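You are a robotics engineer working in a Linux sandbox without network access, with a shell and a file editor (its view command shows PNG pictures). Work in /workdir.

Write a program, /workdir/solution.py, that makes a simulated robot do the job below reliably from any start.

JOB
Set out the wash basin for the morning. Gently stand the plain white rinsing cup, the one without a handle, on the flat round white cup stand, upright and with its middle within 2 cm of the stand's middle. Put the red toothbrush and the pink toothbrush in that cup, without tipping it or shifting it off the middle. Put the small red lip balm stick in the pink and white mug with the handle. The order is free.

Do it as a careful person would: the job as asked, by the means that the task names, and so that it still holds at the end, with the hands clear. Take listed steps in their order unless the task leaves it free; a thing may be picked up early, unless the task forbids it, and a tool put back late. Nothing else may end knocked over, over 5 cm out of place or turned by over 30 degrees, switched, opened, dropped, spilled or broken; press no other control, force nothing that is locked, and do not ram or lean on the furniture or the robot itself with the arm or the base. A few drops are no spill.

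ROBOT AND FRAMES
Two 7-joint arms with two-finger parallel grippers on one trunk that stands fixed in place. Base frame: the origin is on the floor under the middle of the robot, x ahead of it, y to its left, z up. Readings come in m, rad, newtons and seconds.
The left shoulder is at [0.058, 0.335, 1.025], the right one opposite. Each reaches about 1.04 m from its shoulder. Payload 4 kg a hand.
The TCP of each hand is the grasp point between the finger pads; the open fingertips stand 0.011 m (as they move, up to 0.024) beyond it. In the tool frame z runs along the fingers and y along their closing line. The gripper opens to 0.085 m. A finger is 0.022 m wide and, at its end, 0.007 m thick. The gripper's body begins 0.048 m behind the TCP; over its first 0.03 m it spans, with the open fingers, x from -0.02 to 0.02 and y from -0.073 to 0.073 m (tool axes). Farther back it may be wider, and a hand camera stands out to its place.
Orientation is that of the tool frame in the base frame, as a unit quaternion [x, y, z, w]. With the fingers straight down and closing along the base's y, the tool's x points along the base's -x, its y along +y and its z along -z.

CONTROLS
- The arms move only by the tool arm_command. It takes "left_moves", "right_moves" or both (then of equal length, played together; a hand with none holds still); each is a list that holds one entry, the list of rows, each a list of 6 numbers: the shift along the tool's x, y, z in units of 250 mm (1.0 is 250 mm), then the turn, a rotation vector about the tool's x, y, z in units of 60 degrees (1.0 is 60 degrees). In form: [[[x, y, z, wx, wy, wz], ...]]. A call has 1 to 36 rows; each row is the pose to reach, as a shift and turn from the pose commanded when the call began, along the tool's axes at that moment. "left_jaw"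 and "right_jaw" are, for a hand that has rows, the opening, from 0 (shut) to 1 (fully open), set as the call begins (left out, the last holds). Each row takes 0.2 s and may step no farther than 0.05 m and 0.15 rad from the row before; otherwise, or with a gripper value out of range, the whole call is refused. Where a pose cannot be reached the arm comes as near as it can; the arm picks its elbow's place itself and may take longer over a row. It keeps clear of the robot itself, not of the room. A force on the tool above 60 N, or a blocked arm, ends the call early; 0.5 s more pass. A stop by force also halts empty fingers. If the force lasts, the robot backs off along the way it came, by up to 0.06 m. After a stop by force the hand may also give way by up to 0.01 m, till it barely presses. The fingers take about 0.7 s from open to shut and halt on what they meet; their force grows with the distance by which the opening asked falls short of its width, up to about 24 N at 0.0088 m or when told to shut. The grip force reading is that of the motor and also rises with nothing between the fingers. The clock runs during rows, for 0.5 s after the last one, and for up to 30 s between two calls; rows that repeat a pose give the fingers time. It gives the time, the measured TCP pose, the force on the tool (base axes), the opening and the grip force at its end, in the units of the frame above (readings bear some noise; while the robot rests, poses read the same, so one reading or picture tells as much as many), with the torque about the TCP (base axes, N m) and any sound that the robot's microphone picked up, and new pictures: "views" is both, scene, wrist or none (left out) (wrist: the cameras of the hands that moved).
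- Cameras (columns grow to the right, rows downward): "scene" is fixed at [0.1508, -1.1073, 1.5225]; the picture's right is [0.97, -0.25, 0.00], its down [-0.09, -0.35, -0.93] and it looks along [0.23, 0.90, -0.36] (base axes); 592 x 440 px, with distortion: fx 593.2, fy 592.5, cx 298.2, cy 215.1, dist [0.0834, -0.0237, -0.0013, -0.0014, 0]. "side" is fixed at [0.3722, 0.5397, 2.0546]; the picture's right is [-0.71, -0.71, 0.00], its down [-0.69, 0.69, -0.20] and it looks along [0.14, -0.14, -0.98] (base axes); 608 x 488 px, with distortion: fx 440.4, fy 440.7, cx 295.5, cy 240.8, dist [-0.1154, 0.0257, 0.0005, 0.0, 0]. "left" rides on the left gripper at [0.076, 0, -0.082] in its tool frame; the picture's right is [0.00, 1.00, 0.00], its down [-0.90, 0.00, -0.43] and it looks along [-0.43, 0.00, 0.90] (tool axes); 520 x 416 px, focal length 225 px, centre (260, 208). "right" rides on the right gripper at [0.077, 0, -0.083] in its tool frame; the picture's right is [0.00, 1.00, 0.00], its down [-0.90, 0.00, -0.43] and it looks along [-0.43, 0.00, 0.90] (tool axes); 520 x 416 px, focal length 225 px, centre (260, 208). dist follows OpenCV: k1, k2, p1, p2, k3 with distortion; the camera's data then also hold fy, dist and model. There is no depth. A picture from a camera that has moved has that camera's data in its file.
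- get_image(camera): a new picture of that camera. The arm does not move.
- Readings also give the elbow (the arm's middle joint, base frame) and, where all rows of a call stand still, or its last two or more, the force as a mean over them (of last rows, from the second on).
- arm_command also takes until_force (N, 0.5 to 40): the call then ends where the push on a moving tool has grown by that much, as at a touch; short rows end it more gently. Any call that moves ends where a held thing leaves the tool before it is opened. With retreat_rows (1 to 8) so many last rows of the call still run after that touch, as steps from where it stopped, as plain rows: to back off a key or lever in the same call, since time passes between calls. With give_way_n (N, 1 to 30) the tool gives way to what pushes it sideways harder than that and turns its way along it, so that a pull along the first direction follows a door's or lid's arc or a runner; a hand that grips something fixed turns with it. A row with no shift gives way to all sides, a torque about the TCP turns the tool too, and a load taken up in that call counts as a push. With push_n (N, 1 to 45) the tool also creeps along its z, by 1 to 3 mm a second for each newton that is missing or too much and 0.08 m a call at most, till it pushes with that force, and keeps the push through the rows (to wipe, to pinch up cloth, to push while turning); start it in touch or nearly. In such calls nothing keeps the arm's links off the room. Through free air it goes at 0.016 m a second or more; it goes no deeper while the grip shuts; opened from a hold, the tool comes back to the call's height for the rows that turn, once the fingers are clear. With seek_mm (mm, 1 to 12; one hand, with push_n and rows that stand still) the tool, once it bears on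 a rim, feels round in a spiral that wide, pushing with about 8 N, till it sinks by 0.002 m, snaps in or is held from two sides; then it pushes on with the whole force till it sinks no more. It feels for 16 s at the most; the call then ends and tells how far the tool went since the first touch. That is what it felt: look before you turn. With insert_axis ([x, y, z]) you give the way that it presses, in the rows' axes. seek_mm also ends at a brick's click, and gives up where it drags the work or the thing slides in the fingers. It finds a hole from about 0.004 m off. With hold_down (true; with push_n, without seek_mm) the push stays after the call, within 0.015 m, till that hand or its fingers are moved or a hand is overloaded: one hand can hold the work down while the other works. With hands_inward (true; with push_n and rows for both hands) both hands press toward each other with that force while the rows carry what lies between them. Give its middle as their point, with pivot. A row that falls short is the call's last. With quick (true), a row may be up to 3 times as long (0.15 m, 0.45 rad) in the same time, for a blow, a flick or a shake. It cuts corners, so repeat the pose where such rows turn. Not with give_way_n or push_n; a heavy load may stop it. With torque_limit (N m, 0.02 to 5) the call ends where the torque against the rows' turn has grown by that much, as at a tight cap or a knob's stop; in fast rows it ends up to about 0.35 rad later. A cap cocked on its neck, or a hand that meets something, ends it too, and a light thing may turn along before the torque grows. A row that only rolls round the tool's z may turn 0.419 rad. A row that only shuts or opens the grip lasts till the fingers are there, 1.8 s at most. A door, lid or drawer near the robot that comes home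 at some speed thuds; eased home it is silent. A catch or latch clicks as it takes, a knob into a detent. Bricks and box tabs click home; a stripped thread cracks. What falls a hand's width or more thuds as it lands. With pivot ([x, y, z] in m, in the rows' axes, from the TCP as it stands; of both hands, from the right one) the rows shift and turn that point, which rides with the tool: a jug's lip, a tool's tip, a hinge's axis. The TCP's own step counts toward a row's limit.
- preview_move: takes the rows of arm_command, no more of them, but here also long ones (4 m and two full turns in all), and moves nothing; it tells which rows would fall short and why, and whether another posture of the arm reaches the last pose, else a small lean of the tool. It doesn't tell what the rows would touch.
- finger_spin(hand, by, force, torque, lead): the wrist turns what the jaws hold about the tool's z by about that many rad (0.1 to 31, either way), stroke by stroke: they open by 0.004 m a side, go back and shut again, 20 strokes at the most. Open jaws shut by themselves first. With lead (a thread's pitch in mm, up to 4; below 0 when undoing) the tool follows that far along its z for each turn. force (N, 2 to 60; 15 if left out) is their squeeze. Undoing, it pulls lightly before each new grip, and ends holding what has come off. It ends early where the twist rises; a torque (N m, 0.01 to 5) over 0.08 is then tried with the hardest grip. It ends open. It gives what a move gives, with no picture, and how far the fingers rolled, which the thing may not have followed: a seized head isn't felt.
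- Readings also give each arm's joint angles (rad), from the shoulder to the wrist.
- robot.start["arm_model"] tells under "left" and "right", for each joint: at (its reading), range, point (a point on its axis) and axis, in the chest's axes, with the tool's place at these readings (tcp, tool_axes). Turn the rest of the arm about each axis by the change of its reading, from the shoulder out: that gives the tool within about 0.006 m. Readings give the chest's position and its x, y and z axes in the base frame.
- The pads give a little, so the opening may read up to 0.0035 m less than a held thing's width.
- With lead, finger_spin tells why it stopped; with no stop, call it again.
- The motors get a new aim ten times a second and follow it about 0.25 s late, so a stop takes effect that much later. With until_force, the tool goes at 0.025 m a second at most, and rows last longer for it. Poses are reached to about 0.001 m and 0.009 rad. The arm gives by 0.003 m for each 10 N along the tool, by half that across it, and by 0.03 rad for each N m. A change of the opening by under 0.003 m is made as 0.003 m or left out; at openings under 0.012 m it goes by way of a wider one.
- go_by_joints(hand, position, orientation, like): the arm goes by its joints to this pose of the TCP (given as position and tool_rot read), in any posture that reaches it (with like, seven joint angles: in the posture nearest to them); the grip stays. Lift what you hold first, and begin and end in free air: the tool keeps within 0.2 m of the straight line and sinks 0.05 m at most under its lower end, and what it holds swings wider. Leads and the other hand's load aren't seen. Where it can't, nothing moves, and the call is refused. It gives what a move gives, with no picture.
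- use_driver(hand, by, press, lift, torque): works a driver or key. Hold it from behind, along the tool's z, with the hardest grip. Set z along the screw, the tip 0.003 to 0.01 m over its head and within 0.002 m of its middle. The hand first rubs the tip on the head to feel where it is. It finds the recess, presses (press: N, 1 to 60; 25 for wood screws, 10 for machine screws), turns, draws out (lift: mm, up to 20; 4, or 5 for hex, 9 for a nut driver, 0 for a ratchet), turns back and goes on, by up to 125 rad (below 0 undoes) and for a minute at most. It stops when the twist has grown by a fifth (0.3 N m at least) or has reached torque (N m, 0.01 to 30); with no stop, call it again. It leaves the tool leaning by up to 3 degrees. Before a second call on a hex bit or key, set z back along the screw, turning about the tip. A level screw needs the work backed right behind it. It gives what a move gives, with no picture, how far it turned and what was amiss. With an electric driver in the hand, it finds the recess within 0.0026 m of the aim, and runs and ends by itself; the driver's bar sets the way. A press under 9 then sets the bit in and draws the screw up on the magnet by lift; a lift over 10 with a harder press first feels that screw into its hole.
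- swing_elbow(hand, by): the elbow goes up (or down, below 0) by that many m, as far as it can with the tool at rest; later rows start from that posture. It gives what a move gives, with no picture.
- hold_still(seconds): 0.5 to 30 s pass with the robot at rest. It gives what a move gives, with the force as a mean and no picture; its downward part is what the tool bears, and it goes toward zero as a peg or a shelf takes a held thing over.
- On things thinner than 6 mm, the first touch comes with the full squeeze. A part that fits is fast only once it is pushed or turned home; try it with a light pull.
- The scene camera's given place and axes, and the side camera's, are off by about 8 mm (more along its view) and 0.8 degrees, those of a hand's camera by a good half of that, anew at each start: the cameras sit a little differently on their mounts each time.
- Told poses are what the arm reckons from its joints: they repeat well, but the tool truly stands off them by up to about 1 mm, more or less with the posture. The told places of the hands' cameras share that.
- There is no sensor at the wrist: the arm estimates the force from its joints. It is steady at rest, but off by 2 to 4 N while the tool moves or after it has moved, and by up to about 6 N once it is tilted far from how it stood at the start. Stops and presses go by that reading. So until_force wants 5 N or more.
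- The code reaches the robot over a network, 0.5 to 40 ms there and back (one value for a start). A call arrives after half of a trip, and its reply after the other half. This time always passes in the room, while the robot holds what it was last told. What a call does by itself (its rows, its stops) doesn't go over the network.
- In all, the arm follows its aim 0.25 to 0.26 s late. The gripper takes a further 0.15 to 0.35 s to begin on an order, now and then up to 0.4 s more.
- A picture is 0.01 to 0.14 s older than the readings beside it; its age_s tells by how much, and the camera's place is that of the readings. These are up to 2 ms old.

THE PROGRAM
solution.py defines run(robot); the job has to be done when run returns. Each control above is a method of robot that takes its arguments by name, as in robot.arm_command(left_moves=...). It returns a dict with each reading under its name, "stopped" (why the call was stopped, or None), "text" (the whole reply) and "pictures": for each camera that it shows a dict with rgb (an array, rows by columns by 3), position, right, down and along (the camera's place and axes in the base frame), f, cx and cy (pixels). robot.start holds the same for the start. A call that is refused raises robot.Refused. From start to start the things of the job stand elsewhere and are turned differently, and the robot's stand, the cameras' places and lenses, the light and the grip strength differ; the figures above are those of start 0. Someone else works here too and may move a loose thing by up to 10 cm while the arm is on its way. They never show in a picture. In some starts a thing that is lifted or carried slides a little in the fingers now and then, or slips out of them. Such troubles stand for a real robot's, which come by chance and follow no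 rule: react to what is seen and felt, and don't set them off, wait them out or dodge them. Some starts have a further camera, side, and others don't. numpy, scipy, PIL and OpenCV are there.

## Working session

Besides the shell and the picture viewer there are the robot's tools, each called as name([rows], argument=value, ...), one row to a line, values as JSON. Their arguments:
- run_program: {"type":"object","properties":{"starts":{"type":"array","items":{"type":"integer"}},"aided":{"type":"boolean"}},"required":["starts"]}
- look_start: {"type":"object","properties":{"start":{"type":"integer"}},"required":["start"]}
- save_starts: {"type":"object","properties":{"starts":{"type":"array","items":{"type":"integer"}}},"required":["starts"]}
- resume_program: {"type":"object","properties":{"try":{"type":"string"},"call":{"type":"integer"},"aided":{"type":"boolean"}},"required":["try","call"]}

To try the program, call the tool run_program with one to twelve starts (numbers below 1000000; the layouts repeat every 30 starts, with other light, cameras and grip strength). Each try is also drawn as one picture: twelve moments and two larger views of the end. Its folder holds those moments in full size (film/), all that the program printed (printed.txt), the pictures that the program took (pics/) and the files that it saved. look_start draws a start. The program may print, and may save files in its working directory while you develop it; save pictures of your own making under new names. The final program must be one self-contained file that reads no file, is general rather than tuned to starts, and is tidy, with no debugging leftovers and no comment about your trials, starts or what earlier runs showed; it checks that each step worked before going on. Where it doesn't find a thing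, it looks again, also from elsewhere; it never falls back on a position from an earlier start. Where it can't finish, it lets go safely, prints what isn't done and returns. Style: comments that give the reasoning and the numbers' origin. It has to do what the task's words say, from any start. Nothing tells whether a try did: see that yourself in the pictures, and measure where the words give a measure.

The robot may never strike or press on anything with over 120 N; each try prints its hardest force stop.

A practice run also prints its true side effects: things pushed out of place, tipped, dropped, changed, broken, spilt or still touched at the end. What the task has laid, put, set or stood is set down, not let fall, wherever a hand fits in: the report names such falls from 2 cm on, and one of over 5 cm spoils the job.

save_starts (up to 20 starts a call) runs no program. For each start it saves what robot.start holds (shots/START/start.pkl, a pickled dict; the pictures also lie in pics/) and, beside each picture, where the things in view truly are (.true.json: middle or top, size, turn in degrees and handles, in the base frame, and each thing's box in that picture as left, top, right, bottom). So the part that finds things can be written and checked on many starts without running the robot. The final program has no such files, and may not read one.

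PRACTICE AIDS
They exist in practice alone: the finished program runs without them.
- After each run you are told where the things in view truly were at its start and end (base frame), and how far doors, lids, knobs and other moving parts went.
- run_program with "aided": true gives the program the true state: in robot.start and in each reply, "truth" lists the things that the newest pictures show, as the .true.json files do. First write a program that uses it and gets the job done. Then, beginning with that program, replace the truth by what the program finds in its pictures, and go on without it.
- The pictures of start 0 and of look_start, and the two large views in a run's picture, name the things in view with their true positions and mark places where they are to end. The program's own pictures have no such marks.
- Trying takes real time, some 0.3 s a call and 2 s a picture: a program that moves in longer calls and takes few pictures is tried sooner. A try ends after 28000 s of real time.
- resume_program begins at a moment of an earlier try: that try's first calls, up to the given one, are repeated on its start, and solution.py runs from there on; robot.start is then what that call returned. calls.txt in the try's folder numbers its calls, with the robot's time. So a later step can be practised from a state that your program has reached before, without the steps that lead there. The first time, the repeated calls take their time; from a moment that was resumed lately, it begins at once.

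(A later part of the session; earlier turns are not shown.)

```bash
cd /workdir && sed -n 1,420p src/c_see.py
```

```text
# ---------------------------------------------------------------- pictures
# Things are found by fitting their outlines to the pictures. An outline is an array (..., n, 2, 3)
# of short strokes, each from its first point to its second with the brighter side on its left.

def sample(image, pixels):
    """The picture's values between its pixels; zero outside it."""
    flat = np.clip(pixels, -9, 9999).astype(np.float32).reshape(-1, 2)
    padded = np.pad(flat, ((0, 1024 - len(flat) % 1024), (0, 0))).reshape(-1, 1024, 2)    # remap wants a picture
    values = cv2.remap(image, padded, None, cv2.INTER_LINEAR)
    return values.reshape(-1, *image.shape[2:])[:len(flat)].reshape(pixels.shape[:-1] + image.shape[2:])


class View:
    """A picture, and the pose of its camera (x right, y down, z along the view)."""

    def __init__(self, picture, pose):
        self.pose, self.focus, self.centre = pose, picture['f'], np.array([picture['cx'], picture['cy']]) - 0.5
        self.rgb = picture['rgb'].astype(np.float32)
        # Ratios of brightness don't depend on the light. Blue is taken because the floor, the
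        # trim and the red things all lack it, and so stand out against the white basin.
        self.light = np.log(self.rgb[..., 2] + 12)
        self.clear = np.ones(self.light.shape, np.float32)      # 0 where something known is in the way
        self.slopes = {}

    def project(self, points):
        local = (points - self.pose[:3, 3]) @ self.pose[:3, :3]
        return local[..., :2] / np.maximum(local[..., 2:], 1e-4) * self.focus + self.centre

    def rays(self, pixels):
        return unit(np.c_[pixels - self.centre, np.full(len(pixels), self.focus)]) @ self.pose[:3, :3].T

    def tinted(self, kind):
        """The same view with the kind's colour for brightness, from 0 to 1."""
        # The room is grey on the whole, which gives the white balance. Against green, red plastic
        # then has 0.7 to 1.5 more red (as a logarithm), pink 0.3 to 0.5 more red and 0.15 more blue.
        rgb = cv2.GaussianBlur(self.rgb, (0, 0), 0.6)
        red, green, blue = np.log(rgb * 120 / np.median(rgb[rgb.max(-1) > 40], axis=0) + 20).transpose(2, 0, 1)
        redder, bluer = red - green, blue - green
        if kind in (RED, BALM):
            tint = (redder - 0.42) / 0.3
        else:
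            tint = (np.minimum(redder, 4 * bluer - 0.6 * redder) - 0.08) / 0.28 * (ndimage.maximum_filter(redder, 5) < 0.9)
        view = copy.copy(self)
        view.light, view.slopes = np.clip(tint, 0, 1).astype(np.float32), {}
        return view

    def cover_gripper(self, centres, radii):
        """Marks what lies behind the gripper, given as balls, as unseen."""
        depths = (centres - self.pose[:3, 3]) @ self.pose[:3, 2]
        for pixel, radius, depth in zip(self.project(centres), radii, depths):
            if depth > radius + 0.02:
                cv2.circle(self.clear, pixel.round().astype(int).tolist(), int(self.focus * radius / depth) + 3, 0, -1)
        black = (self.rgb.max(-1) < 40) & (ndimage.distance_transform_edt(self.clear) < 30)     # between the balls
        self.clear[ndimage.distance_transform_edt(~black) < 4] = 0

    def area(self, points):
        """1 within the points' outline in the picture, else 0."""
        hull = cv2.convexHull(np.clip(self.project(points), -999, 1999).round().astype(np.int32))
        return cv2.fillConvexPoly(np.zeros_like(self.clear), hull, 1)

    def without(self, thing):
        """The same view with a thing that has been found marked as unseen."""
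        kind, view = thing.kind, copy.copy(self)
        ends = [thing.ring(0, kind.foot_radius + 0.002)[0], thing.ring(kind.length, kind.top_radius + 0.002)[0]]
        view.clear = self.clear * (1 - self.area(np.vstack(ends)))
        return view

    def slope(self, pixels, blur):
        """The rise in brightness, scaled so that a sharp edge gives its height at any blur."""
        if blur not in self.slopes:
            rises = [ndimage.gaussian_filter(self.light, blur, order) for order in ((0, 1), (1, 0))]
            self.slopes[blur] = np.dstack(rises) * np.float32(2.5 * np.hypot(blur, 1))
        return sample(self.slopes[blur], pixels)

    def strokes(self, outline):
        """Each stroke's middle in the picture, and the direction to its brighter side."""
        ends = self.project(outline)
        along = unit(ends[..., 1, :] - ends[..., 0, :])
        return ends.mean(-2), np.stack([along[..., 1], -along[..., 0]], -1)

    def support(self, outline, blur, either_way=False):
        """For each stroke how well an edge bears it out, from -1 to 1, and whether it is in view."""
        pixels, normals = self.strokes(outline)
        slope, seen = self.slope(pixels, blur), sample(self.clear, pixels)
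        across = np.sum(slope * normals, axis=-1)
        askew = np.abs(slope[..., 0] * normals[..., 1] - slope[..., 1] * normals[..., 0])
        return seen * ((np.abs(across) - askew) if either_way else (across - 0.5 * askew)) / (np.hypot(across, askew) + 0.06), seen      # grain makes about 0.02

    def snap(self, pixels, normals, reach):
        """How far along each normal the strongest edge lies, within so many pixels, and a weight for it."""
        offsets = np.arange(-reach, reach + 0.1, 0.2)
        line = pixels[:, None] + offsets[:, None] * normals[:, None]
        rise = np.sum(self.slope(line, 0.8) * normals[:, None], axis=-1) * sample(self.clear, line)
        best, height = rise.argmax(1), np.maximum(rise.max(1), 0)
        return offsets[best], height / (height + 0.06) * (best > 0) * (best < len(offsets) - 1)


def strokes_along(points, count=1):
    """The outline of a line through points (..., n, 3), with so many strokes from each to the next."""
    points = np.asarray(points, float)
    cuts = np.linspace(points[..., :-1, :], points[..., 1:, :], count + 1, axis=-2)
    return np.stack([cuts[..., :-1, :], cuts[..., 1:, :]], axis=-2).reshape(points.shape[:-2] + (-1, 2, 3))


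def circle(middle, axis, radius, count):
    """The outline of a bright disc seen from along its axis; of a dark one for a radius below zero."""
    spokes = level(np.linspace(0, 360, count + 1) * np.sign(np.mean(radius))) @ np.swapaxes(turn_between(UP, axis), -1, -2)
    return strokes_along(np.asarray(middle)[..., None, :] + radius * spokes)


def carry_outline(pose, outline):
    return carry(pose, outline.reshape(-1, 3)).reshape(pose.shape[:-2] + outline.shape)


def evidence(outline_of, guesses, views, blur, either_way=False):
    """For each guess the support summed over its strokes, and the number of strokes in view."""
    parts = [sum(np.sum(view.support(outline_of(part, view), blur, either_way), axis=-1) for view in views)
             for part in np.array_split(guesses, len(guesses) // 2000 + 1)]
    return np.concatenate(parts, axis=1)


def refine(outline_of, guess, spread, views, reaches):
    """Draws an outline to the edges near it; the spread tells how far each number may be off."""
    count, change = len(guess), np.zeros(len(guess))        # in units of the spread
    for reach in reaches:
        trials, found = guess + spread * (change + np.eye(count + 1, count, -1) / 100), []
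        for view in views:
            pixels, normals = view.strokes(outline_of(trials, view))
            effects = 100 * np.sum((pixels[1:] - pixels[0]) * normals[0], axis=-1)
            found.append([*effects, *view.snap(pixels[0], normals[0], reach)])
        *effects, offsets, weights = np.hstack(found)
        effects, step = np.where(weights > 0, effects, 0), np.zeros(count)
        for _ in range(6):      # least squares, with ever less weight on edges that don't agree
            trust = effects * weights ** 2 / (1 + (3 * (offsets - step @ effects) / reach) ** 2)
            step = np.linalg.solve(trust @ effects.T + np.eye(count), trust @ offsets - change)
        change += step
    return guess + spread * change


def best_fit(outline_of, guesses, spread, views, blur, either_way=False):
    """Refines the most promising guesses. Gives the best, and its mean support from -1 to 1."""
    promise, fits = evidence(outline_of, guesses, views, blur, either_way)[0], []
    for _ in range(4):
        guess = guesses[np.argmax(promise)]
        promise[np.all(np.abs(guesses - guess) < spread, axis=1)] = -np.inf
        fits.append(refine(outline_of, guess, spread, views, (2 * blur, 2 * blur, blur + 1, 2)))
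    support, seen = evidence(outline_of, np.array(fits), views, 0.8)
    best = np.argmax(support)
    return fits[best], support[best] / max(seen[best], 30)


# ---------------------------------------------------------------- the hand camera's mount

# The mount as the robot tells it, in the tool's axes; truly it is off by up to 10 mm and 0.7 degrees.
TOLD_MOUNT = make_pose((0.077, 0, -0.0833), turn((0, -0.4450, 0)) @ turn((0, 0, np.pi / 2)))

# Straight edges of the open gripper's right half, dark against the room, measured from many mounts.
GRIPPER_EDGES = np.array([
    [(8.2, 44.7, 10.1), (8.3, 50.3, 10.3)], [(-8.3, 44.1, 12.4), (6.5, 44.0, 12.0)],         # fingertip
    [(-13.1, 44.0, -26.3), (-13.3, 44.2, 1.3)], [(6.1, 56.8, -1.2), (6.1, 56.9, -20.5)],     # pad, finger's back
    [(5.4, 63.0, -31.2), (5.5, 67.9, -33.1)], [(11.1, 75.4, -39.6), (10.8, 74.4, -50.5)],    # links
    [(7.9, 9.9, -48.5), (8.1, 16.0, -48.6)], [(8.6, 1.0, -50.8), (8.5, 8.2, -48.8)],         # palm plate
    [(29.5, 18.1, -62.4), (24.0, 21.3, -59.2)]]) / 1000                                      # palm


def mount_error(picture):
    """How the camera truly sits against its told pose, from where its own open gripper shows."""
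    view = View(picture, np.eye(4))
    edges = strokes_along(np.concatenate([GRIPPER_EDGES, GRIPPER_EDGES[:, ::-1] * (1, -1, 1)]), 6)

    def error(values):
        return make_pose(values[..., :3], turn(values[..., 3:]))

    def outline_of(values, view):
        return carry_outline(np.linalg.inv(TOLD_MOUNT @ error(values)), edges.reshape(-1, 2, 3))
    shifts = np.arange(-0.016, 0.017, 0.002)
    guesses = np.column_stack(combinations(shifts, shifts, shifts, 0, 0, 0))
    return error(best_fit(outline_of, guesses, np.repeat([0.004, 0.006], 3), [view], 3)[0])


# ---------------------------------------------------------------- finding the basin

def on_splashback(y, up):
    """Points on the splashback, so far up its slope."""
    return np.stack(np.broadcast_arrays(0.25 + 0.5 * np.array(up), y, COUNTER + 0.866 * np.array(up)), -1)


def basin_outline():
    """The basin's own edges and marks, measured in many pictures laid over each other."""
    across, leaning = np.linspace(0.5, -0.4, 10), (-0.866, 0, 0.5)
    stain = [(0.07, 0.07), (0.07, -0.023), (0.016, -0.088), (-0.057, 0.004), (-0.014, 0.07), (0.07, 0.07)]
    return np.concatenate([
        strokes_along(np.c_[front_edge(across) - 0.001, across + 0.001, np.full(10, 0.787)], 3),
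        strokes_along([(0.24, 0.499, COUNTER), (-0.11, 0.499, COUNTER)], 10),               # left edge
        strokes_along([(-0.07, -0.489, 0.793), (0.2, -0.489, 0.793)], 10),                  # seam with the wall
        strokes_along(on_splashback((-0.48, 0.48), 0.189), 16),                             # top of the splashback
        strokes_along(on_splashback((-0.37, -0.317, -0.317), (0.169, 0.169, 0.1)), 4),      # label
        circle((0.292, 0.365, 0.884), leaning, -0.02, 6),                                   # hooks
        circle((0.292, 0.263, 0.884), leaning, -0.02, 6),
        circle((0.104, -0.004, 0.657), UP, 0.0195, 6),                                      # plug
        strokes_along(np.c_[stain, np.full(6, BOWL_FLOOR)], 3)])


def flat_pose(values):
    """The pose for x, y and a turn about z."""
    return make_pose(values * (1, 1, 0), turn(values * UP))


def basin_outline_of(values, view):
    return carry_outline(flat_pose(values), basin_outline())


def locate_basin(views):
    """The basin's pose in the frame of the views, anywhere within the arms' reach, and its support."""
    guesses = np.column_stack(combinations(np.arange(0.4, 1, 0.03), np.arange(-0.7, 0.7, 0.03), np.radians(np.arange(-75, 76, 5))))
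    likely = guesses[np.argsort(-evidence(basin_outline_of, guesses, views, 8)[0])[:40]]
    nearby = np.column_stack(combinations(*np.outer((0.01, 0.01, 0.025), (-1, 0, 1))))
    values, support = best_fit(basin_outline_of, (likely[:, None] + nearby).reshape(-1, 3), np.array([0.025, 0.025, 0.06]), views, 3)
    return flat_pose(values), support


# ---------------------------------------------------------------- finding the things

def thing_outline(kind):
    """In axes with the origin at the thing's top, z along it and x towards the camera."""
    radius, length = kind.top_radius, kind.length

    def sides(*stations, count):
        right = np.array([(0, half_width, -depth) for depth, half_width in stations])
        return np.concatenate([strokes_along(right[::-1], count), strokes_along(right * (1, -1, 1), count)])

    def across(x, depth, half_width, count):        # bright above; below, for a half width under zero
        return strokes_along([(x, -half_width, -depth), (x, half_width, -depth)], count)
    if kind in BRUSHES:
        # The top end and the neck: bristles and thumb rest are white, and the foot is mostly hidden.
        return np.concatenate([across(-0.002, 0.001, -0.003, 5), sides((0.035, 0.0022), (0.09, 0.004), count=12)])
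    rim = circle((0, 0, 0), UP, radius, 20 if kind is BALM else 36)
    if kind is BALM:
        # The white cap is 22 mm long; the red body is dark in blue light.
        return np.concatenate([rim, sides((0, radius), (0.02, radius), count=3), across(radius, 0.022, 0.005, 6),
                               sides((0.024, -radius), (length, -radius), count=6),
                               across(radius, length, -0.005, 4)])
    if kind is STAND:
        return rim
    inside = circle((0, 0, 0), UP, 0.003 - radius, 36)      # the shade within shows behind the rim's near half
    return np.concatenate([rim, inside[inside[:, :, 0].sum(1) > 0]])


def outline_maker(kind):
    """The outline for values that hold the middle of the thing's top and its axis."""
    strokes = thing_outline(kind)

    def outline_of(values, view):
        top, axis = values[..., :3], unit(values[..., 3:])
        right = unit(np.cross(axis, view.pose[:3, 3] - top))
        return carry_outline(make_pose(top, np.stack([np.cross(right, axis), right, axis], -1)), strokes)
    return outline_of


def fit_thing(kind, views, tops, axes, spread):
    """The thing at or near one of these guesses, and its support."""
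    views = [view.tinted(kind) if kind in BRUSHES else view for view in views]
    guesses = np.concatenate(np.broadcast_arrays(tops, axes), axis=-1)
    values, support = best_fit(outline_maker(kind), guesses, np.array(spread), views, 2, either_way=kind in (CUP, MUG))
    axis = unit(values[3:])
    return Thing(kind, values[:3] - kind.length * axis, axis), support


LOOSE = (0.015, 0.015, 0.015, 0.4, 0.4, 0.4)        # for several views
SLIDING = (0.012, 0.012, 1e-5, 1e-4, 1e-4, 1e-4)    # one view tells height and tilt poorly, so they are kept


def level_grid(reach, step):
    offsets = np.column_stack(combinations(*[np.arange(-reach, reach + step / 2, step)] * 2, 0))
    return offsets[np.linalg.norm(offsets, axis=1) <= reach]


def coloured_points(kind, views, around):
    """Points over the basin that have the kind's colour in every view that shows them, and in two at least."""
    views, points = [view.tinted(kind) for view in views], []
    for view in views:
        pixels = np.argwhere(view.light * view.clear > 0.6)[:, ::-1]
        rays = view.rays(pixels[::len(pixels) // 400 + 1])
        points.append(view.pose[:3, 3] + (np.arange(0.08, 0.65, 0.002)[:, None, None] * rays).reshape(-1, 3))
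    points = np.vstack(points)
    points = points[on_basin(points, -0.08) & (points[:, 2] > surface_height(points) - 0.01) & (points[:, 2] < 1.02)]
    points = points[np.linalg.norm((points - around)[:, :2], axis=1) < 0.3]
    seen, coloured = np.sum([sample(np.dstack([view.clear, view.light * view.clear]), view.project(points)) > 0.5
                             for view in views], axis=0).T
    return points[(coloured >= 2) & (coloured >= 0.7 * seen)]


def search(kind, views, around):
    """The thing in any likely pose within 0.3 m of a place, and its support."""
    tops, axes = np.zeros((2, 0, 3))
    if kind not in BRUSHES:
        tops = around + level_grid(0.3, 0.004)
        tops = tops[on_basin(tops)]
        tops[:, 2] = surface_height(tops) + kind.length + 0.006 * (kind is CUP)     # between counter and stand
        axes = np.tile(UP, (len(tops), 1))
    points = coloured_points(kind, views, around) if kind in (RED, PINK, BALM) else []
    if len(points) > 10:
        chance = np.random.default_rng(0)
        first, second = points[chance.integers(len(points), size=(2, 5000))]
        along = unit(chance.normal(size=first.shape) if kind is BALM else first - second)
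        ends = first + 0.04 * along * (kind is BALM)        # the balm is red only below its cap
        head_up = along[:, 2] > -0.6
        tops, axes = np.vstack([tops, ends[head_up]]), np.vstack([axes, along[head_up]])
    if not len(tops):
        return None, 0.0
    thing, support = fit_thing(kind, views, tops, axes, LOOSE)
    if kind in BRUSHES:     # the line of a brush is found more easily than its end
        return fit_thing(kind, views, thing.at(kind.length + np.arange(-0.06, 0.061, 0.002)), thing.axis, LOOSE)
    return thing, support


def find_again(thing, views):
    """The thing within 15 mm of where it was, and its support."""
    return fit_thing(thing.kind, views, thing.top + level_grid(0.015, 0.002), thing.axis, SLIDING)


def settled(thing, views, stand):
    """A thing that is nearly upright on what bears it is quite so, which fixes its place better."""
    kind, rest = thing.kind, surface_height(thing.foot)
    if kind in BRUSHES:
        rest = thing.top[2] - kind.length       # a holder's floor can't be seen
    elif kind is CUP and stand and np.linalg.norm((thing.foot - stand.foot)[:2]) < STAND.top_radius:
        rest = stand.top[2]
    if thing.tilt > (7 if kind in BRUSHES else 30) or abs(thing.foot[2] - rest) > 0.018:
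        return thing
    return find_again(Thing(kind, np.r_[thing.top[:2], rest], UP), views)[0]


def rim_support(vessel, view):
    """The best support for what is in view of a vessel's rim, within 6 mm of its place; 1 if none is."""
    guesses = np.concatenate(np.broadcast_arrays(vessel.top + level_grid(0.006, 0.001), vessel.axis), axis=-1)
    support, seen = evidence(outline_maker(vessel.kind), guesses, [view], 0.8)
    return np.max(support / np.maximum(seen, 4)) if np.median(seen) > 4 else 1.0


def as_it_hangs(brush, view):
    """The brush in hand, swung about its neck so that its foot is the lowest of its colour in the view."""
    pixels = np.argwhere(ndimage.binary_opening(view.tinted(brush.kind).light * view.clear > 0.35, np.ones((2, 2))))
    if not len(pixels):
        return brush
    lowest = pixels[pixels[:, 0] > pixels[-1, 0] - 4, ::-1].mean(0, keepdims=True)
    eye, ray, handle = view.pose[:3, 3], view.rays(lowest)[0], brush.kind.length - NECK
    axis = unit(brush.at(handle) - eye - ray * ((brush.foot - eye) @ ray))
    return Thing(brush.kind, brush.at(handle) - handle * axis, axis)


def red_within(mug, views):
    """The most red pixels that a view shows through the mug's mouth; the mug itself is white inside."""
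    mouth = mug.ring(MUG.length, MUG.top_radius - 0.005)[0]
    return max(np.sum(view.area(mouth) * view.clear * view.tinted(BALM).light > 0.3) for view in views)


# Half-way between the support of a true outline and the best that anything else gets.
SURE = {CUP: 0.25, MUG: 0.25, STAND: 0.4, RED: 0.5, PINK: 0.36, BALM: 0.4}


def find_things(kinds, views, around):
    """Those of the kinds that the views show. Each may hide a part of the ones after it."""
    found = {}
    for kind in kinds:
        if kind is BALM and MUG in found and red_within(found[MUG][0], views) > 12:
            return {MUG: settled(*found[MUG], None), BALM: Thing(BALM, found[MUG][0].at(MUG.floor), UP)}
        thing, support = search(kind, views, around)
        if support > SURE[kind]:
            found[kind] = thing, views
            views = views if kind is MUG else [view.without(thing) for view in views]
    stand = settled(*found[STAND], None) if STAND in found else None
    return {kind: settled(*sighting, stand) for kind, sighting in found.items()}


class Eyes:
    """Takes the hand cameras' pictures and places them in the basin frame."""

    def __init__(self, body, hands):
        pictures = body.robot.start['pictures']
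        self.body = body
        self.errors = {hand: mount_error(pictures[hand.name]) for hand in hands}
        self.first_views = [self.view(hand, pictures[hand.name]) for hand in hands]

    def view(self, hand, picture):
        axes = Rotation.from_matrix(np.array([picture[name] for name in ('right', 'down', 'along')]).T).as_matrix()
        view = View(picture, self.body.base @ make_pose(picture['position'], axes) @ self.errors[hand])
        balls = hand.balls()
        view.cover_gripper(carry(hand.pose, balls[:, :3]), balls[:, 3])
        return view

    def look(self, hand):
        return self.view(hand, self.body.robot.get_image(camera=hand.name)['pictures'][hand.name])

    def look_through(self, hand):
        """A view of only what shows between the fingers."""
        view, half = self.look(hand), hand.opening / 2 + 0.0005
        slots = [[(x, y, z) for y in (-half, half) for z in (-0.045, 0.03)] for x in (-0.011, 0.011)]
        view.clear = np.prod([view.area(carry(hand.pose, slot)) for slot in slots], axis=0)
        return view

    def set_basin(self, pose, views):
        """Makes this pose the origin from now on, for the first views and these too."""
        self.body.base = np.linalg.inv(pose) @ self.body.base
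        for view in self.first_views + views:
            view.pose = np.linalg.inv(pose) @ view.pose

    def align(self, views):
        """Fits the basin anew with nearer views added, which brings it to 5 mm.

        A small turn of the camera about the fingers hardly shows in mount_error, so it is fitted along.
        """
        tcp = np.linalg.inv(TOLD_MOUNT)[:3, 3]

        def outline_of(values, view):
            turned = view.pose @ make_pose(tcp, turn(values[..., 3:])) @ make_pose(-tcp)
            return carry_outline(view.pose @ np.linalg.inv(turned) @ flat_pose(values[..., :3]), basin_outline())
        guesses, spread = np.pad(level_grid(0.024, 0.004), ((0, 0), (0, 3))), np.array([0.01, 0.01, 0.02, 0.008, 0.008, 0.002])
```

```bash
cd /workdir && sed -n 420,430p src/c_see.py; cat src/d_job.py
```

```text
        guesses, spread = np.pad(level_grid(0.024, 0.004), ((0, 0), (0, 3))), np.array([0.01, 0.01, 0.02, 0.008, 0.008, 0.002])
        self.set_basin(flat_pose(best_fit(outline_of, guesses, spread, self.first_views + views, 3)[0][:3]), views)


# ---------------------------------------------------------------- choosing grasps and places

STANDOFF = 0.09         # from here the hand camera sees all of a thing, clear of the fingers
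ENOUGH = 0.014          # more clearance than this is worth nothing to a plan
HOVER = 0.01            # for a thin thing that lies, the fingertips feel their way down from this height


def least_gap(poses, balls, shapes):
    """The least clearance over each row of poses (n, m, 4, 4)."""
    return clearance(carry(poses, balls[:, :3]), balls[:, 3], shapes).min(1)


def way_in(poses):
    """Poses along the last stretch to a grasp, or the first stretch away from a place."""
    return between(poses, backed(poses, STANDOFF), np.linspace(0, 1, 7))


def merit(hand, gaps, ways):
    """Clearance up to what is enough, less the arm's strain and any needless sideways approach."""
    ahead = unit((ways[:, 0, :3, 3] - hand.shoulder) * (1, 1, 0))
    askew = np.abs(np.sum(ahead * ways[:, 0, :3, 1], axis=-1))
    return np.minimum(gaps, ENOUGH) - hand.strain(ways).max(1) - 0.001 * askew


def grasp_options(thing):
    """Tool poses that take a thing across its axis, a cost for each, and the openings to come with."""
    kind = thing.kind
    if kind is CUP:
        # Round the body just under the rim: the cup widens upward, so it hangs safely there.
        below, depth, pitches, openings = 0.022, 0.0, (45, 35, 55, 25), (FULL_OPENING,)
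    elif kind is BALM:
        # By the cap and with the fingertips, so that they can follow it into the mug; from much
        # steeper the camera would see the cap alone.
        below, depth, pitches, openings = 0.009, 0.013, (35, 28, 42, 50), (0.05, 0.034)
    else:
        # Near the fingertips, which then stay short of a brush behind it, and over the cup's rim.
        below, depth, pitches, openings = NECK, 0.014, (28, 20, 38, 48), (0.04, 0.024)
    if thing.lies and kind is not CUP:
        depth, pitches = fingertip(0) + HOVER - kind.top_radius, (0, 10)
    heading, pitch = combinations(np.arange(-180, 180, 5), pitches)
    poses = backed(make_pose(thing.at(kind.length - below), turn_between(UP, thing.axis) @ aim(heading, pitch)), depth)
    return poses, 0.00005 * np.abs(pitch - pitches[0]), openings


def lift_for(kind):
    """Cup: over the 12 mm stand. Brush: out of its 45 mm holder. Balm: just off the counter."""
    return UP * {CUP: 0.026, BALM: 0.015}.get(kind, 0.068)


def release_opening(hand):
    """Little room is needed, and little is there beside the balm in the mug."""
    return {CUP: FULL_OPENING, BALM: 0.027}.get(hand.load.kind, hand.opening + 0.014)


def place_options(load, target, crowded):
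    """Tool poses with the load over its target, and with it as it is let go."""
    spin, side = combinations(np.arange(0, 360, 10), 0 if load.kind is CUP else np.arange(0, 360, 15))
    way, depth = level(side), target.kind.length - target.kind.floor
    if load.kind is CUP:
        entry, foot, lean = target.top + 0.014 * UP, target.top, 0
    elif load.kind is BALM:
        # Upright, unless it was taken so squarely that the fingers must slope more to clear the rim.
        lean = max(30 + np.degrees(np.arcsin(load.axis[2])), 0)
        entry, foot = target.top + 0.02 * UP, target.top - (depth - 0.002 - lean / 7000) * UP - lean / 2500 * way
    elif crowded:
        # The second brush goes down by the wall, beside the first.
        entry, foot, lean = target.top + 0.025 * UP + 0.018 * way, target.top - (depth - 0.004) * UP + 0.014 * way, 5
    else:
        # The first leans across the cup much as it will lie by itself, which leaves room on both sides.
        entry, foot, lean = target.top + 0.025 * UP, target.top - (depth - 0.004) * UP - 0.010 * way, 20
    upright = turn(np.radians(spin)[:, None] * UP) @ turn_between(load.axis, UP)
    half, whole = (turn(np.radians(share * lean) * np.cross(UP, way)) @ upright for share in (0.5, 1))
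    return make_pose(entry - half @ load.foot, half), make_pose(foot - whole @ load.foot, whole)


# ---------------------------------------------------------------- the job

@dataclass(frozen=True)
class Spot:
    """A part of the basin to look at, and the way the fingers point at it (degrees)."""
    middle: tuple
    heading: float
    pitch: float
    distance: float


RIGHT_END = Spot((0.03, -0.36, 0.86), -52, 35, 0.24)
LEFT_END = Spot((0.07, 0.37, 0.82), 28, 35, 0.28)
BOWL = Spot((0.0, 0.0, 0.72), 0, 55, 0.32)

TARGETS = {CUP: STAND, RED: CUP, PINK: CUP, BALM: MUG}      # the cup is moved while it is still empty
ERRANDS = ((RED, PINK, CUP, STAND), (MUG, BALM))            # things that are looked for together
MOST_TRIES = 6


def errand_of(kind):
    return next(errand for errand in ERRANDS if kind in errand)


class Job:
    def __init__(self, robot):
        self.body = Body(robot)
        self.hands = [Hand(self.body, name) for name in ('left', 'right')]
        self.eyes = Eyes(self.body, self.hands)
        self.things = {}            # where each kind was seen last
        self.lost = set()           # kinds that were looked for everywhere in vain
        self.tries = Counter()

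    # -------- moving about

    def shapes(self, kind=None):
        """All that is in the way, but for this kind and what it holds."""
        taken = self.things.get(kind)
        return ROOM + [thing.shape() for thing in self.things.values()
                       if thing is not taken and not (taken and kind.floor and taken.holds(thing))]

    def travel(self, hand, goal, onward=()):
        shapes = self.shapes(hand.load.kind if hand.load else None)
        shapes += [shape for other in self.hands if other is not hand for shape in other.shapes()]
        shapes.append(rod(*carry(self.body.base, [(0, 0, 0), (0, 0, 1.2)]), 0.1))      # the robot's trunk
        self.check(hand, hand.travel(goal, shapes, onward))

    def check(self, hand, stopped):
        """Raises if a move ended early, or if the fingers have shut on nothing (the thinnest thing has 10 mm)."""
        if hand.load and hand.opening < 0.004:
            raise Setback(f'the {hand.load.kind.name} is not in the hand')
        if stopped:
            raise Setback(stopped)

    def park(self, hand):
        """Puts the hand before its own shoulder, out of the other arm's way."""
        ahead, aside, _ = hand.read('position')
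        if ahead > 0.55 or aside / hand.chain.points[1, 1] < 0.9:
            hand.swivel = 0.0
            self.travel(hand, self.body.base @ make_pose(hand.chain.points[1] + (0.38, 0, 0.11), aim(0, 90)))

    def turn_to(self, place):
        """Gives the hand that is nearer to this place, with the other out of its way.

        With the elbow up, the forearm slopes much as the fingers must, and the wrist goes through
        its straight pose, where it flips. So for the far end the elbow is swung out over the bowl.
        """
        hand, other = sorted(self.hands, key=lambda hand: np.linalg.norm(hand.shoulder - place))
        self.park(other)
        hand.swivel = np.radians(50) * np.sign(hand.shoulder[1]) * (place[1] * hand.shoulder[1] < -0.03)
        return hand

    # -------- looking

    def find_basin(self):
        """Sets the basin frame. Where the first pictures don't show it, the hands roll in place to look round."""
        for roll in (0.8, -1.6, 0):
            pose, support = locate_basin(self.eyes.first_views)
            if support > 0.3:       # the true outline gets 0.4 to 0.7
                return self.eyes.set_basin(pose, [])
            for hand in self.hands if roll else ():
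                hand.move([hand.pose @ make_pose((0, 0, 0), turn(roll * UP))], Hand.FREE)
                self.eyes.first_views.append(self.eyes.look(hand))
        raise Setback('the basin is not to be seen')

    def view_pose(self, hand, spot, swing):
        """A clear pose from which the fingers point at the spot, about as asked but swung to one side."""
        aside, down, back = combinations(np.arange(-30, 31, 10), np.arange(-20, 21, 10), (0, 0.04, -0.04))
        poses = backed(make_pose(spot.middle, aim(spot.heading + swing + aside, spot.pitch + down)), (spot.distance + back)[:, None])
        gaps = least_gap(poses[:, None], np.vstack([hand_balls(FULL_OPENING), hand.balls()]), self.shapes())
        worth = (np.minimum(gaps, 0.035) + 10 * np.minimum(gaps - 0.02, 0) - hand.strain(poses)
                 - 0.0002 * np.abs(aside) - 0.00015 * np.abs(down) - 0.05 * np.abs(back))
        return poses[np.argmax(worth)]

    def survey(self, hand, spot):
        """Views of a spot from three sides, 25 degrees apart."""
        views = []
        for swing in (25, -25, 0):
            with suppress(Setback):
                self.travel(hand, self.view_pose(hand, spot, swing))
                if not hand.load and hand.opening < FULL_OPENING - 0.004:
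                    hand.grip(FULL_OPENING)
            views.append(self.eyes.look(hand))
        return views

    def spots(self, kinds):
        """Where to look, in turn: the errand's end of the counter, again from higher up, then the bowl."""
        home = LEFT_END if MUG in kinds else RIGHT_END
        spots = [home, replace(home, pitch=home.pitch + 20), BOWL]
        if MUG in kinds and MUG in self.things:     # at this pitch the camera sees into the mug
            spots.insert(0, replace(home, middle=self.things[MUG].middle, heading=50, pitch=45, distance=0.22))
        return spots

    def locate(self, kinds, hand=None):
        """Brings these kinds up to date, looking at one spot after the other till all are found."""
        found = {}
        for spot in self.spots(kinds):
            views = self.survey(hand or self.turn_to(spot.middle), spot)
            if not self.things:
                self.eyes.align(views)
            found = {**find_things(kinds, views, np.array(spot.middle)), **found}
            self.things.update(found)
            if set(kinds) <= set(found) | self.lost:
                break
        for kind in set(kinds) - set(found):
            self.things.pop(kind, None)
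            self.lost.add(kind)

    def look_again(self, hand, kind):
        """How far the thing is from where it was thought to be; None if it isn't within 11 mm of there."""
        thing = self.things[kind]
        seen, support = find_again(thing, [self.eyes.look(hand)])
        shift = seen.foot - thing.foot
        if support < SURE[kind] / 2 or np.linalg.norm(shift) > 0.011:
            return None
        if kind in BRUSHES:     # one view places a thin line well only sideways
            shift = hand.pose[:3, 1] * (shift @ hand.pose[:3, 1])
        self.things[kind] = thing.moved(make_pose(shift))
        return shift

    # -------- taking and placing

    def plan_grasp(self, hand, thing):
        poses, cost, openings = grasp_options(thing)
        keep = hand.strain(poses) < 0.04
        poses, cost, plans = poses[keep], cost[keep], []
        if not keep.any():
            raise Setback(f'the {thing.kind.name} is out of reach')
        ways = np.concatenate([way_in(poses), between(poses, shifted(poses, 0.06 * UP), [0.3, 0.6, 1])], axis=1)
        others = ROOM + [other.shape() for other in self.things.values() if other is not thing]
        shut = hand_balls(2 * thing.kind.top_radius)
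        for rank, opening in enumerate(openings):
            balls = hand_balls(opening)
            gaps = np.minimum(least_gap(ways, balls, others), least_gap(ways[:, :1], shut, others))
            gaps[least_gap(ways[:, :7], balls, [thing.shape()]) < 0.002] = -1
            if MUG in self.things:      # its handle stands out by 25 mm, on whichever side
                handle = rod(self.things[MUG].foot, self.things[MUG].at(0.02), MUG.top_radius + 0.025)
                gaps = np.minimum(gaps, np.maximum(least_gap(ways, balls, [handle]), 0.003))
            worth = merit(hand, gaps, ways) - cost - 0.002 * rank
            plans.append((worth.max(), poses[np.argmax(worth)], opening))
        worth, pose, opening = max(plans, key=lambda plan: plan[0])
        if worth < -0.003:
            raise Setback(f'no room to take the {thing.kind.name}')
        return pose, opening

    def pick(self, hand, kind):
        """Shuts the fingers on the thing, looking twice on the way in, as it may have been moved."""
        grasp, opening = self.plan_grasp(hand, self.things[kind])
        self.travel(hand, backed(grasp, STANDOFF), onward=[grasp, shifted(grasp, lift_for(kind))])
        for distance, next_distance in ((STANDOFF, STANDOFF / 2), (STANDOFF / 2, 0)):
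            shift = self.look_again(hand, kind)
            if shift is None:
                hand.move([backed(grasp, STANDOFF)], Hand.LADEN)
                raise Setback(f'the {kind.name} is no longer where it was')
            grasp = shifted(grasp, shift)
            if next_distance:
                hand.move([backed(grasp, next_distance)], Hand.LADEN, opening)
                if abs(hand.opening - opening) > 0.004:
                    hand.grip(opening)
        hand.move([backed(grasp, STANDOFF / 2 - 0.008), grasp], Hand.NEAR, until_force=8)
        if np.linalg.norm((hand.pose - grasp)[:3, 3]) > 0.006:
            hand.move([backed(grasp, STANDOFF)], Hand.NEAR)
            raise Setback(f'something is in the way to the {kind.name}')
        if self.things[kind].lies and kind is not CUP:
            hand.move([backed(grasp, -HOVER - 0.003)], Hand.TOUCHING, until_force=5)
        hand.grip(0)
        load = self.things[kind].moved(np.linalg.inv(hand.pose))
        hand.load = Thing(kind, load.foot * (1, 0, 1), unit(load.axis * (1, 0, 1)))     # the pads centre it

    def plan_place(self, hand):
        load, target = hand.load, self.things[TARGETS[hand.load.kind]]
        within = [thing for kind, thing in self.things.items() if kind in BRUSHES and kind is not load.kind and target.holds(thing)]
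        entry, final = place_options(load, target, bool(within))
        keep = (hand.strain(entry) < 0.04) & (hand.strain(final) < 0.04)
        entry, final, shapes = entry[keep], final[keep], self.shapes(load.kind)
        if not keep.any():
            raise Setback(f'the {target.kind.name} is out of reach')
        down, away = between(entry, final, np.linspace(0, 1, 6)), way_in(final)
        gaps = np.minimum(least_gap(down, hand_balls(hand.opening), shapes), least_gap(away, hand_balls(release_opening(hand)), shapes))
        swing = np.linalg.norm(turn_of(hand.pose[:3, :3].T @ entry[:, :3, :3]), axis=-1)
        worth = merit(hand, gaps, np.concatenate([away, down], axis=1)) - 0.002 * swing
        if load.kind in BRUSHES:
            # Clear of the other brush and of the room, and leaning away from the fingers, so that it falls free of them.
            worth += np.minimum(least_gap(down, load.balls(), ROOM + [thing.shape() for thing in within]), 0.008)
            worth += 0.004 * np.sum(unit(final[:, :3, :3] @ load.axis * (1, 1, 0)) * final[:, :3, 2], axis=-1)
        best = np.argmax(worth)
        return entry[best], final[best]

    def lower(self, hand, final):
        """Brings the load down to a pose, the last 10 mm at 7 mm a second. False if it bore on something high above it."""
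        share = 1 - 0.01 / max(np.linalg.norm((final - hand.pose)[:3, 3]), 0.01)
        if not hand.move(between(hand.pose, final, [share]), Hand.NEAR, until_force=6):
            hand.move([shifted(final, -0.002 * UP)], Hand.TOUCHING, until_force=5)
        return (hand.pose - final)[2, 3] < 0.02

    def deliver(self, hand):
        """Carries the load over its target, looks at both between the fingers, and brings it down."""
        kind, target = hand.load.kind, TARGETS[hand.load.kind]
        sure = target is STAND      # the cup hides it, and would take no harm beside it
        for _ in range(5):
            entry, final = self.plan_place(hand)
            self.travel(hand, entry, onward=[final, backed(final, STANDOFF)])
            view, load, before = self.eyes.look_through(hand), hand.load.moved(hand.pose), self.things[target]
            seen = as_it_hangs(load, view) if kind in BRUSHES else load
            if seen.apart(load) > 0.007:        # a brush that hasn't turned in the fingers shows within 5 mm
                hand.load = seen.moved(np.linalg.inv(hand.pose))
                continue
            if sure or rim_support(before, view.without(load)) > 0.3:       # 0.35 to 0.9 if it is there
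                if self.lower(hand, final):
                    return
                self.check(hand, hand.move([entry], Hand.NEAR))
            self.locate([other for other in errand_of(kind) if other is not kind], hand)
            if target not in self.things:
                break
            sure = self.things[target].apart(before) < 0.015
        raise Setback(f'it could not be brought to the {target.name}')

    def let_go(self, hand):
        self.things[hand.load.kind] = hand.load.moved(hand.pose)
        hand.grip(release_opening(hand))
        hand.load = None
        hand.move([backed(hand.pose, STANDOFF)], Hand.NEAR)

    def transfer(self, kind):
        hand = self.turn_to(self.things[TARGETS[kind]].foot)
        self.pick(hand, kind)
        taken = hand.pose
        lifted = shifted(taken, lift_for(kind))
        try:
            self.check(hand, None)
            self.check(hand, hand.move([lifted], Hand.NEAR))
            self.deliver(hand)
        except Setback:
            hand.grip(0)
            if hand.opening > 0.004:        # still held: it goes back to where it stood
                with suppress(Setback):
                    hand.move([shifted(hand.pose, 0.02 * UP)], Hand.NEAR)
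                    self.travel(hand, lifted)
                    self.lower(hand, taken)
            raise
        finally:
            self.let_go(hand)

    # -------- the whole

    def in_place(self, kind):
        thing, target = self.things.get(kind), self.things.get(TARGETS[kind])
        if not (thing and target):
            return False
        if kind is CUP:     # 20 mm are allowed; the rest is kept for the error of the pictures
            return thing.tilt < 8 and np.linalg.norm(thing.foot - target.top) < 0.013
        return target.holds(thing)

    def can_try(self, kind):
        target = self.things.get(TARGETS[kind])
        return kind in self.things and target and target.tilt < 15 and self.tries[kind] < MOST_TRIES

    def see_to(self, errand):
        """Looks and acts in turn till a look shows nothing more to do. Tells whether it did anything."""
        busy = False
        while True:
            self.locate(errand)
            due = [kind for kind in TARGETS if kind in errand and not self.in_place(kind) and self.can_try(kind)]
            if not due:
                return busy
            busy = True
            self.tries[due[0]] += 1
            try:
                self.transfer(due[0])
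            except Setback as why:
                print(f'Setback with the {due[0].name}: {why}')

    def run(self):
        """Works at the two ends in turn; it ends once one is found in order after work at the other."""
        self.find_basin()
        for number in range(6):
            if not self.see_to(ERRANDS[number % 2]) and number:
                break


def run(robot):
    job = Job(robot)
    try:
        job.run()
    except Setback as why:
        print(f'Stopped: {why}')
    for kind, target in TARGETS.items():
        if not job.in_place(kind):
            print(f'Not done: the {kind.name} is not {"on" if kind is CUP else "in"} the {target.name}.')
```

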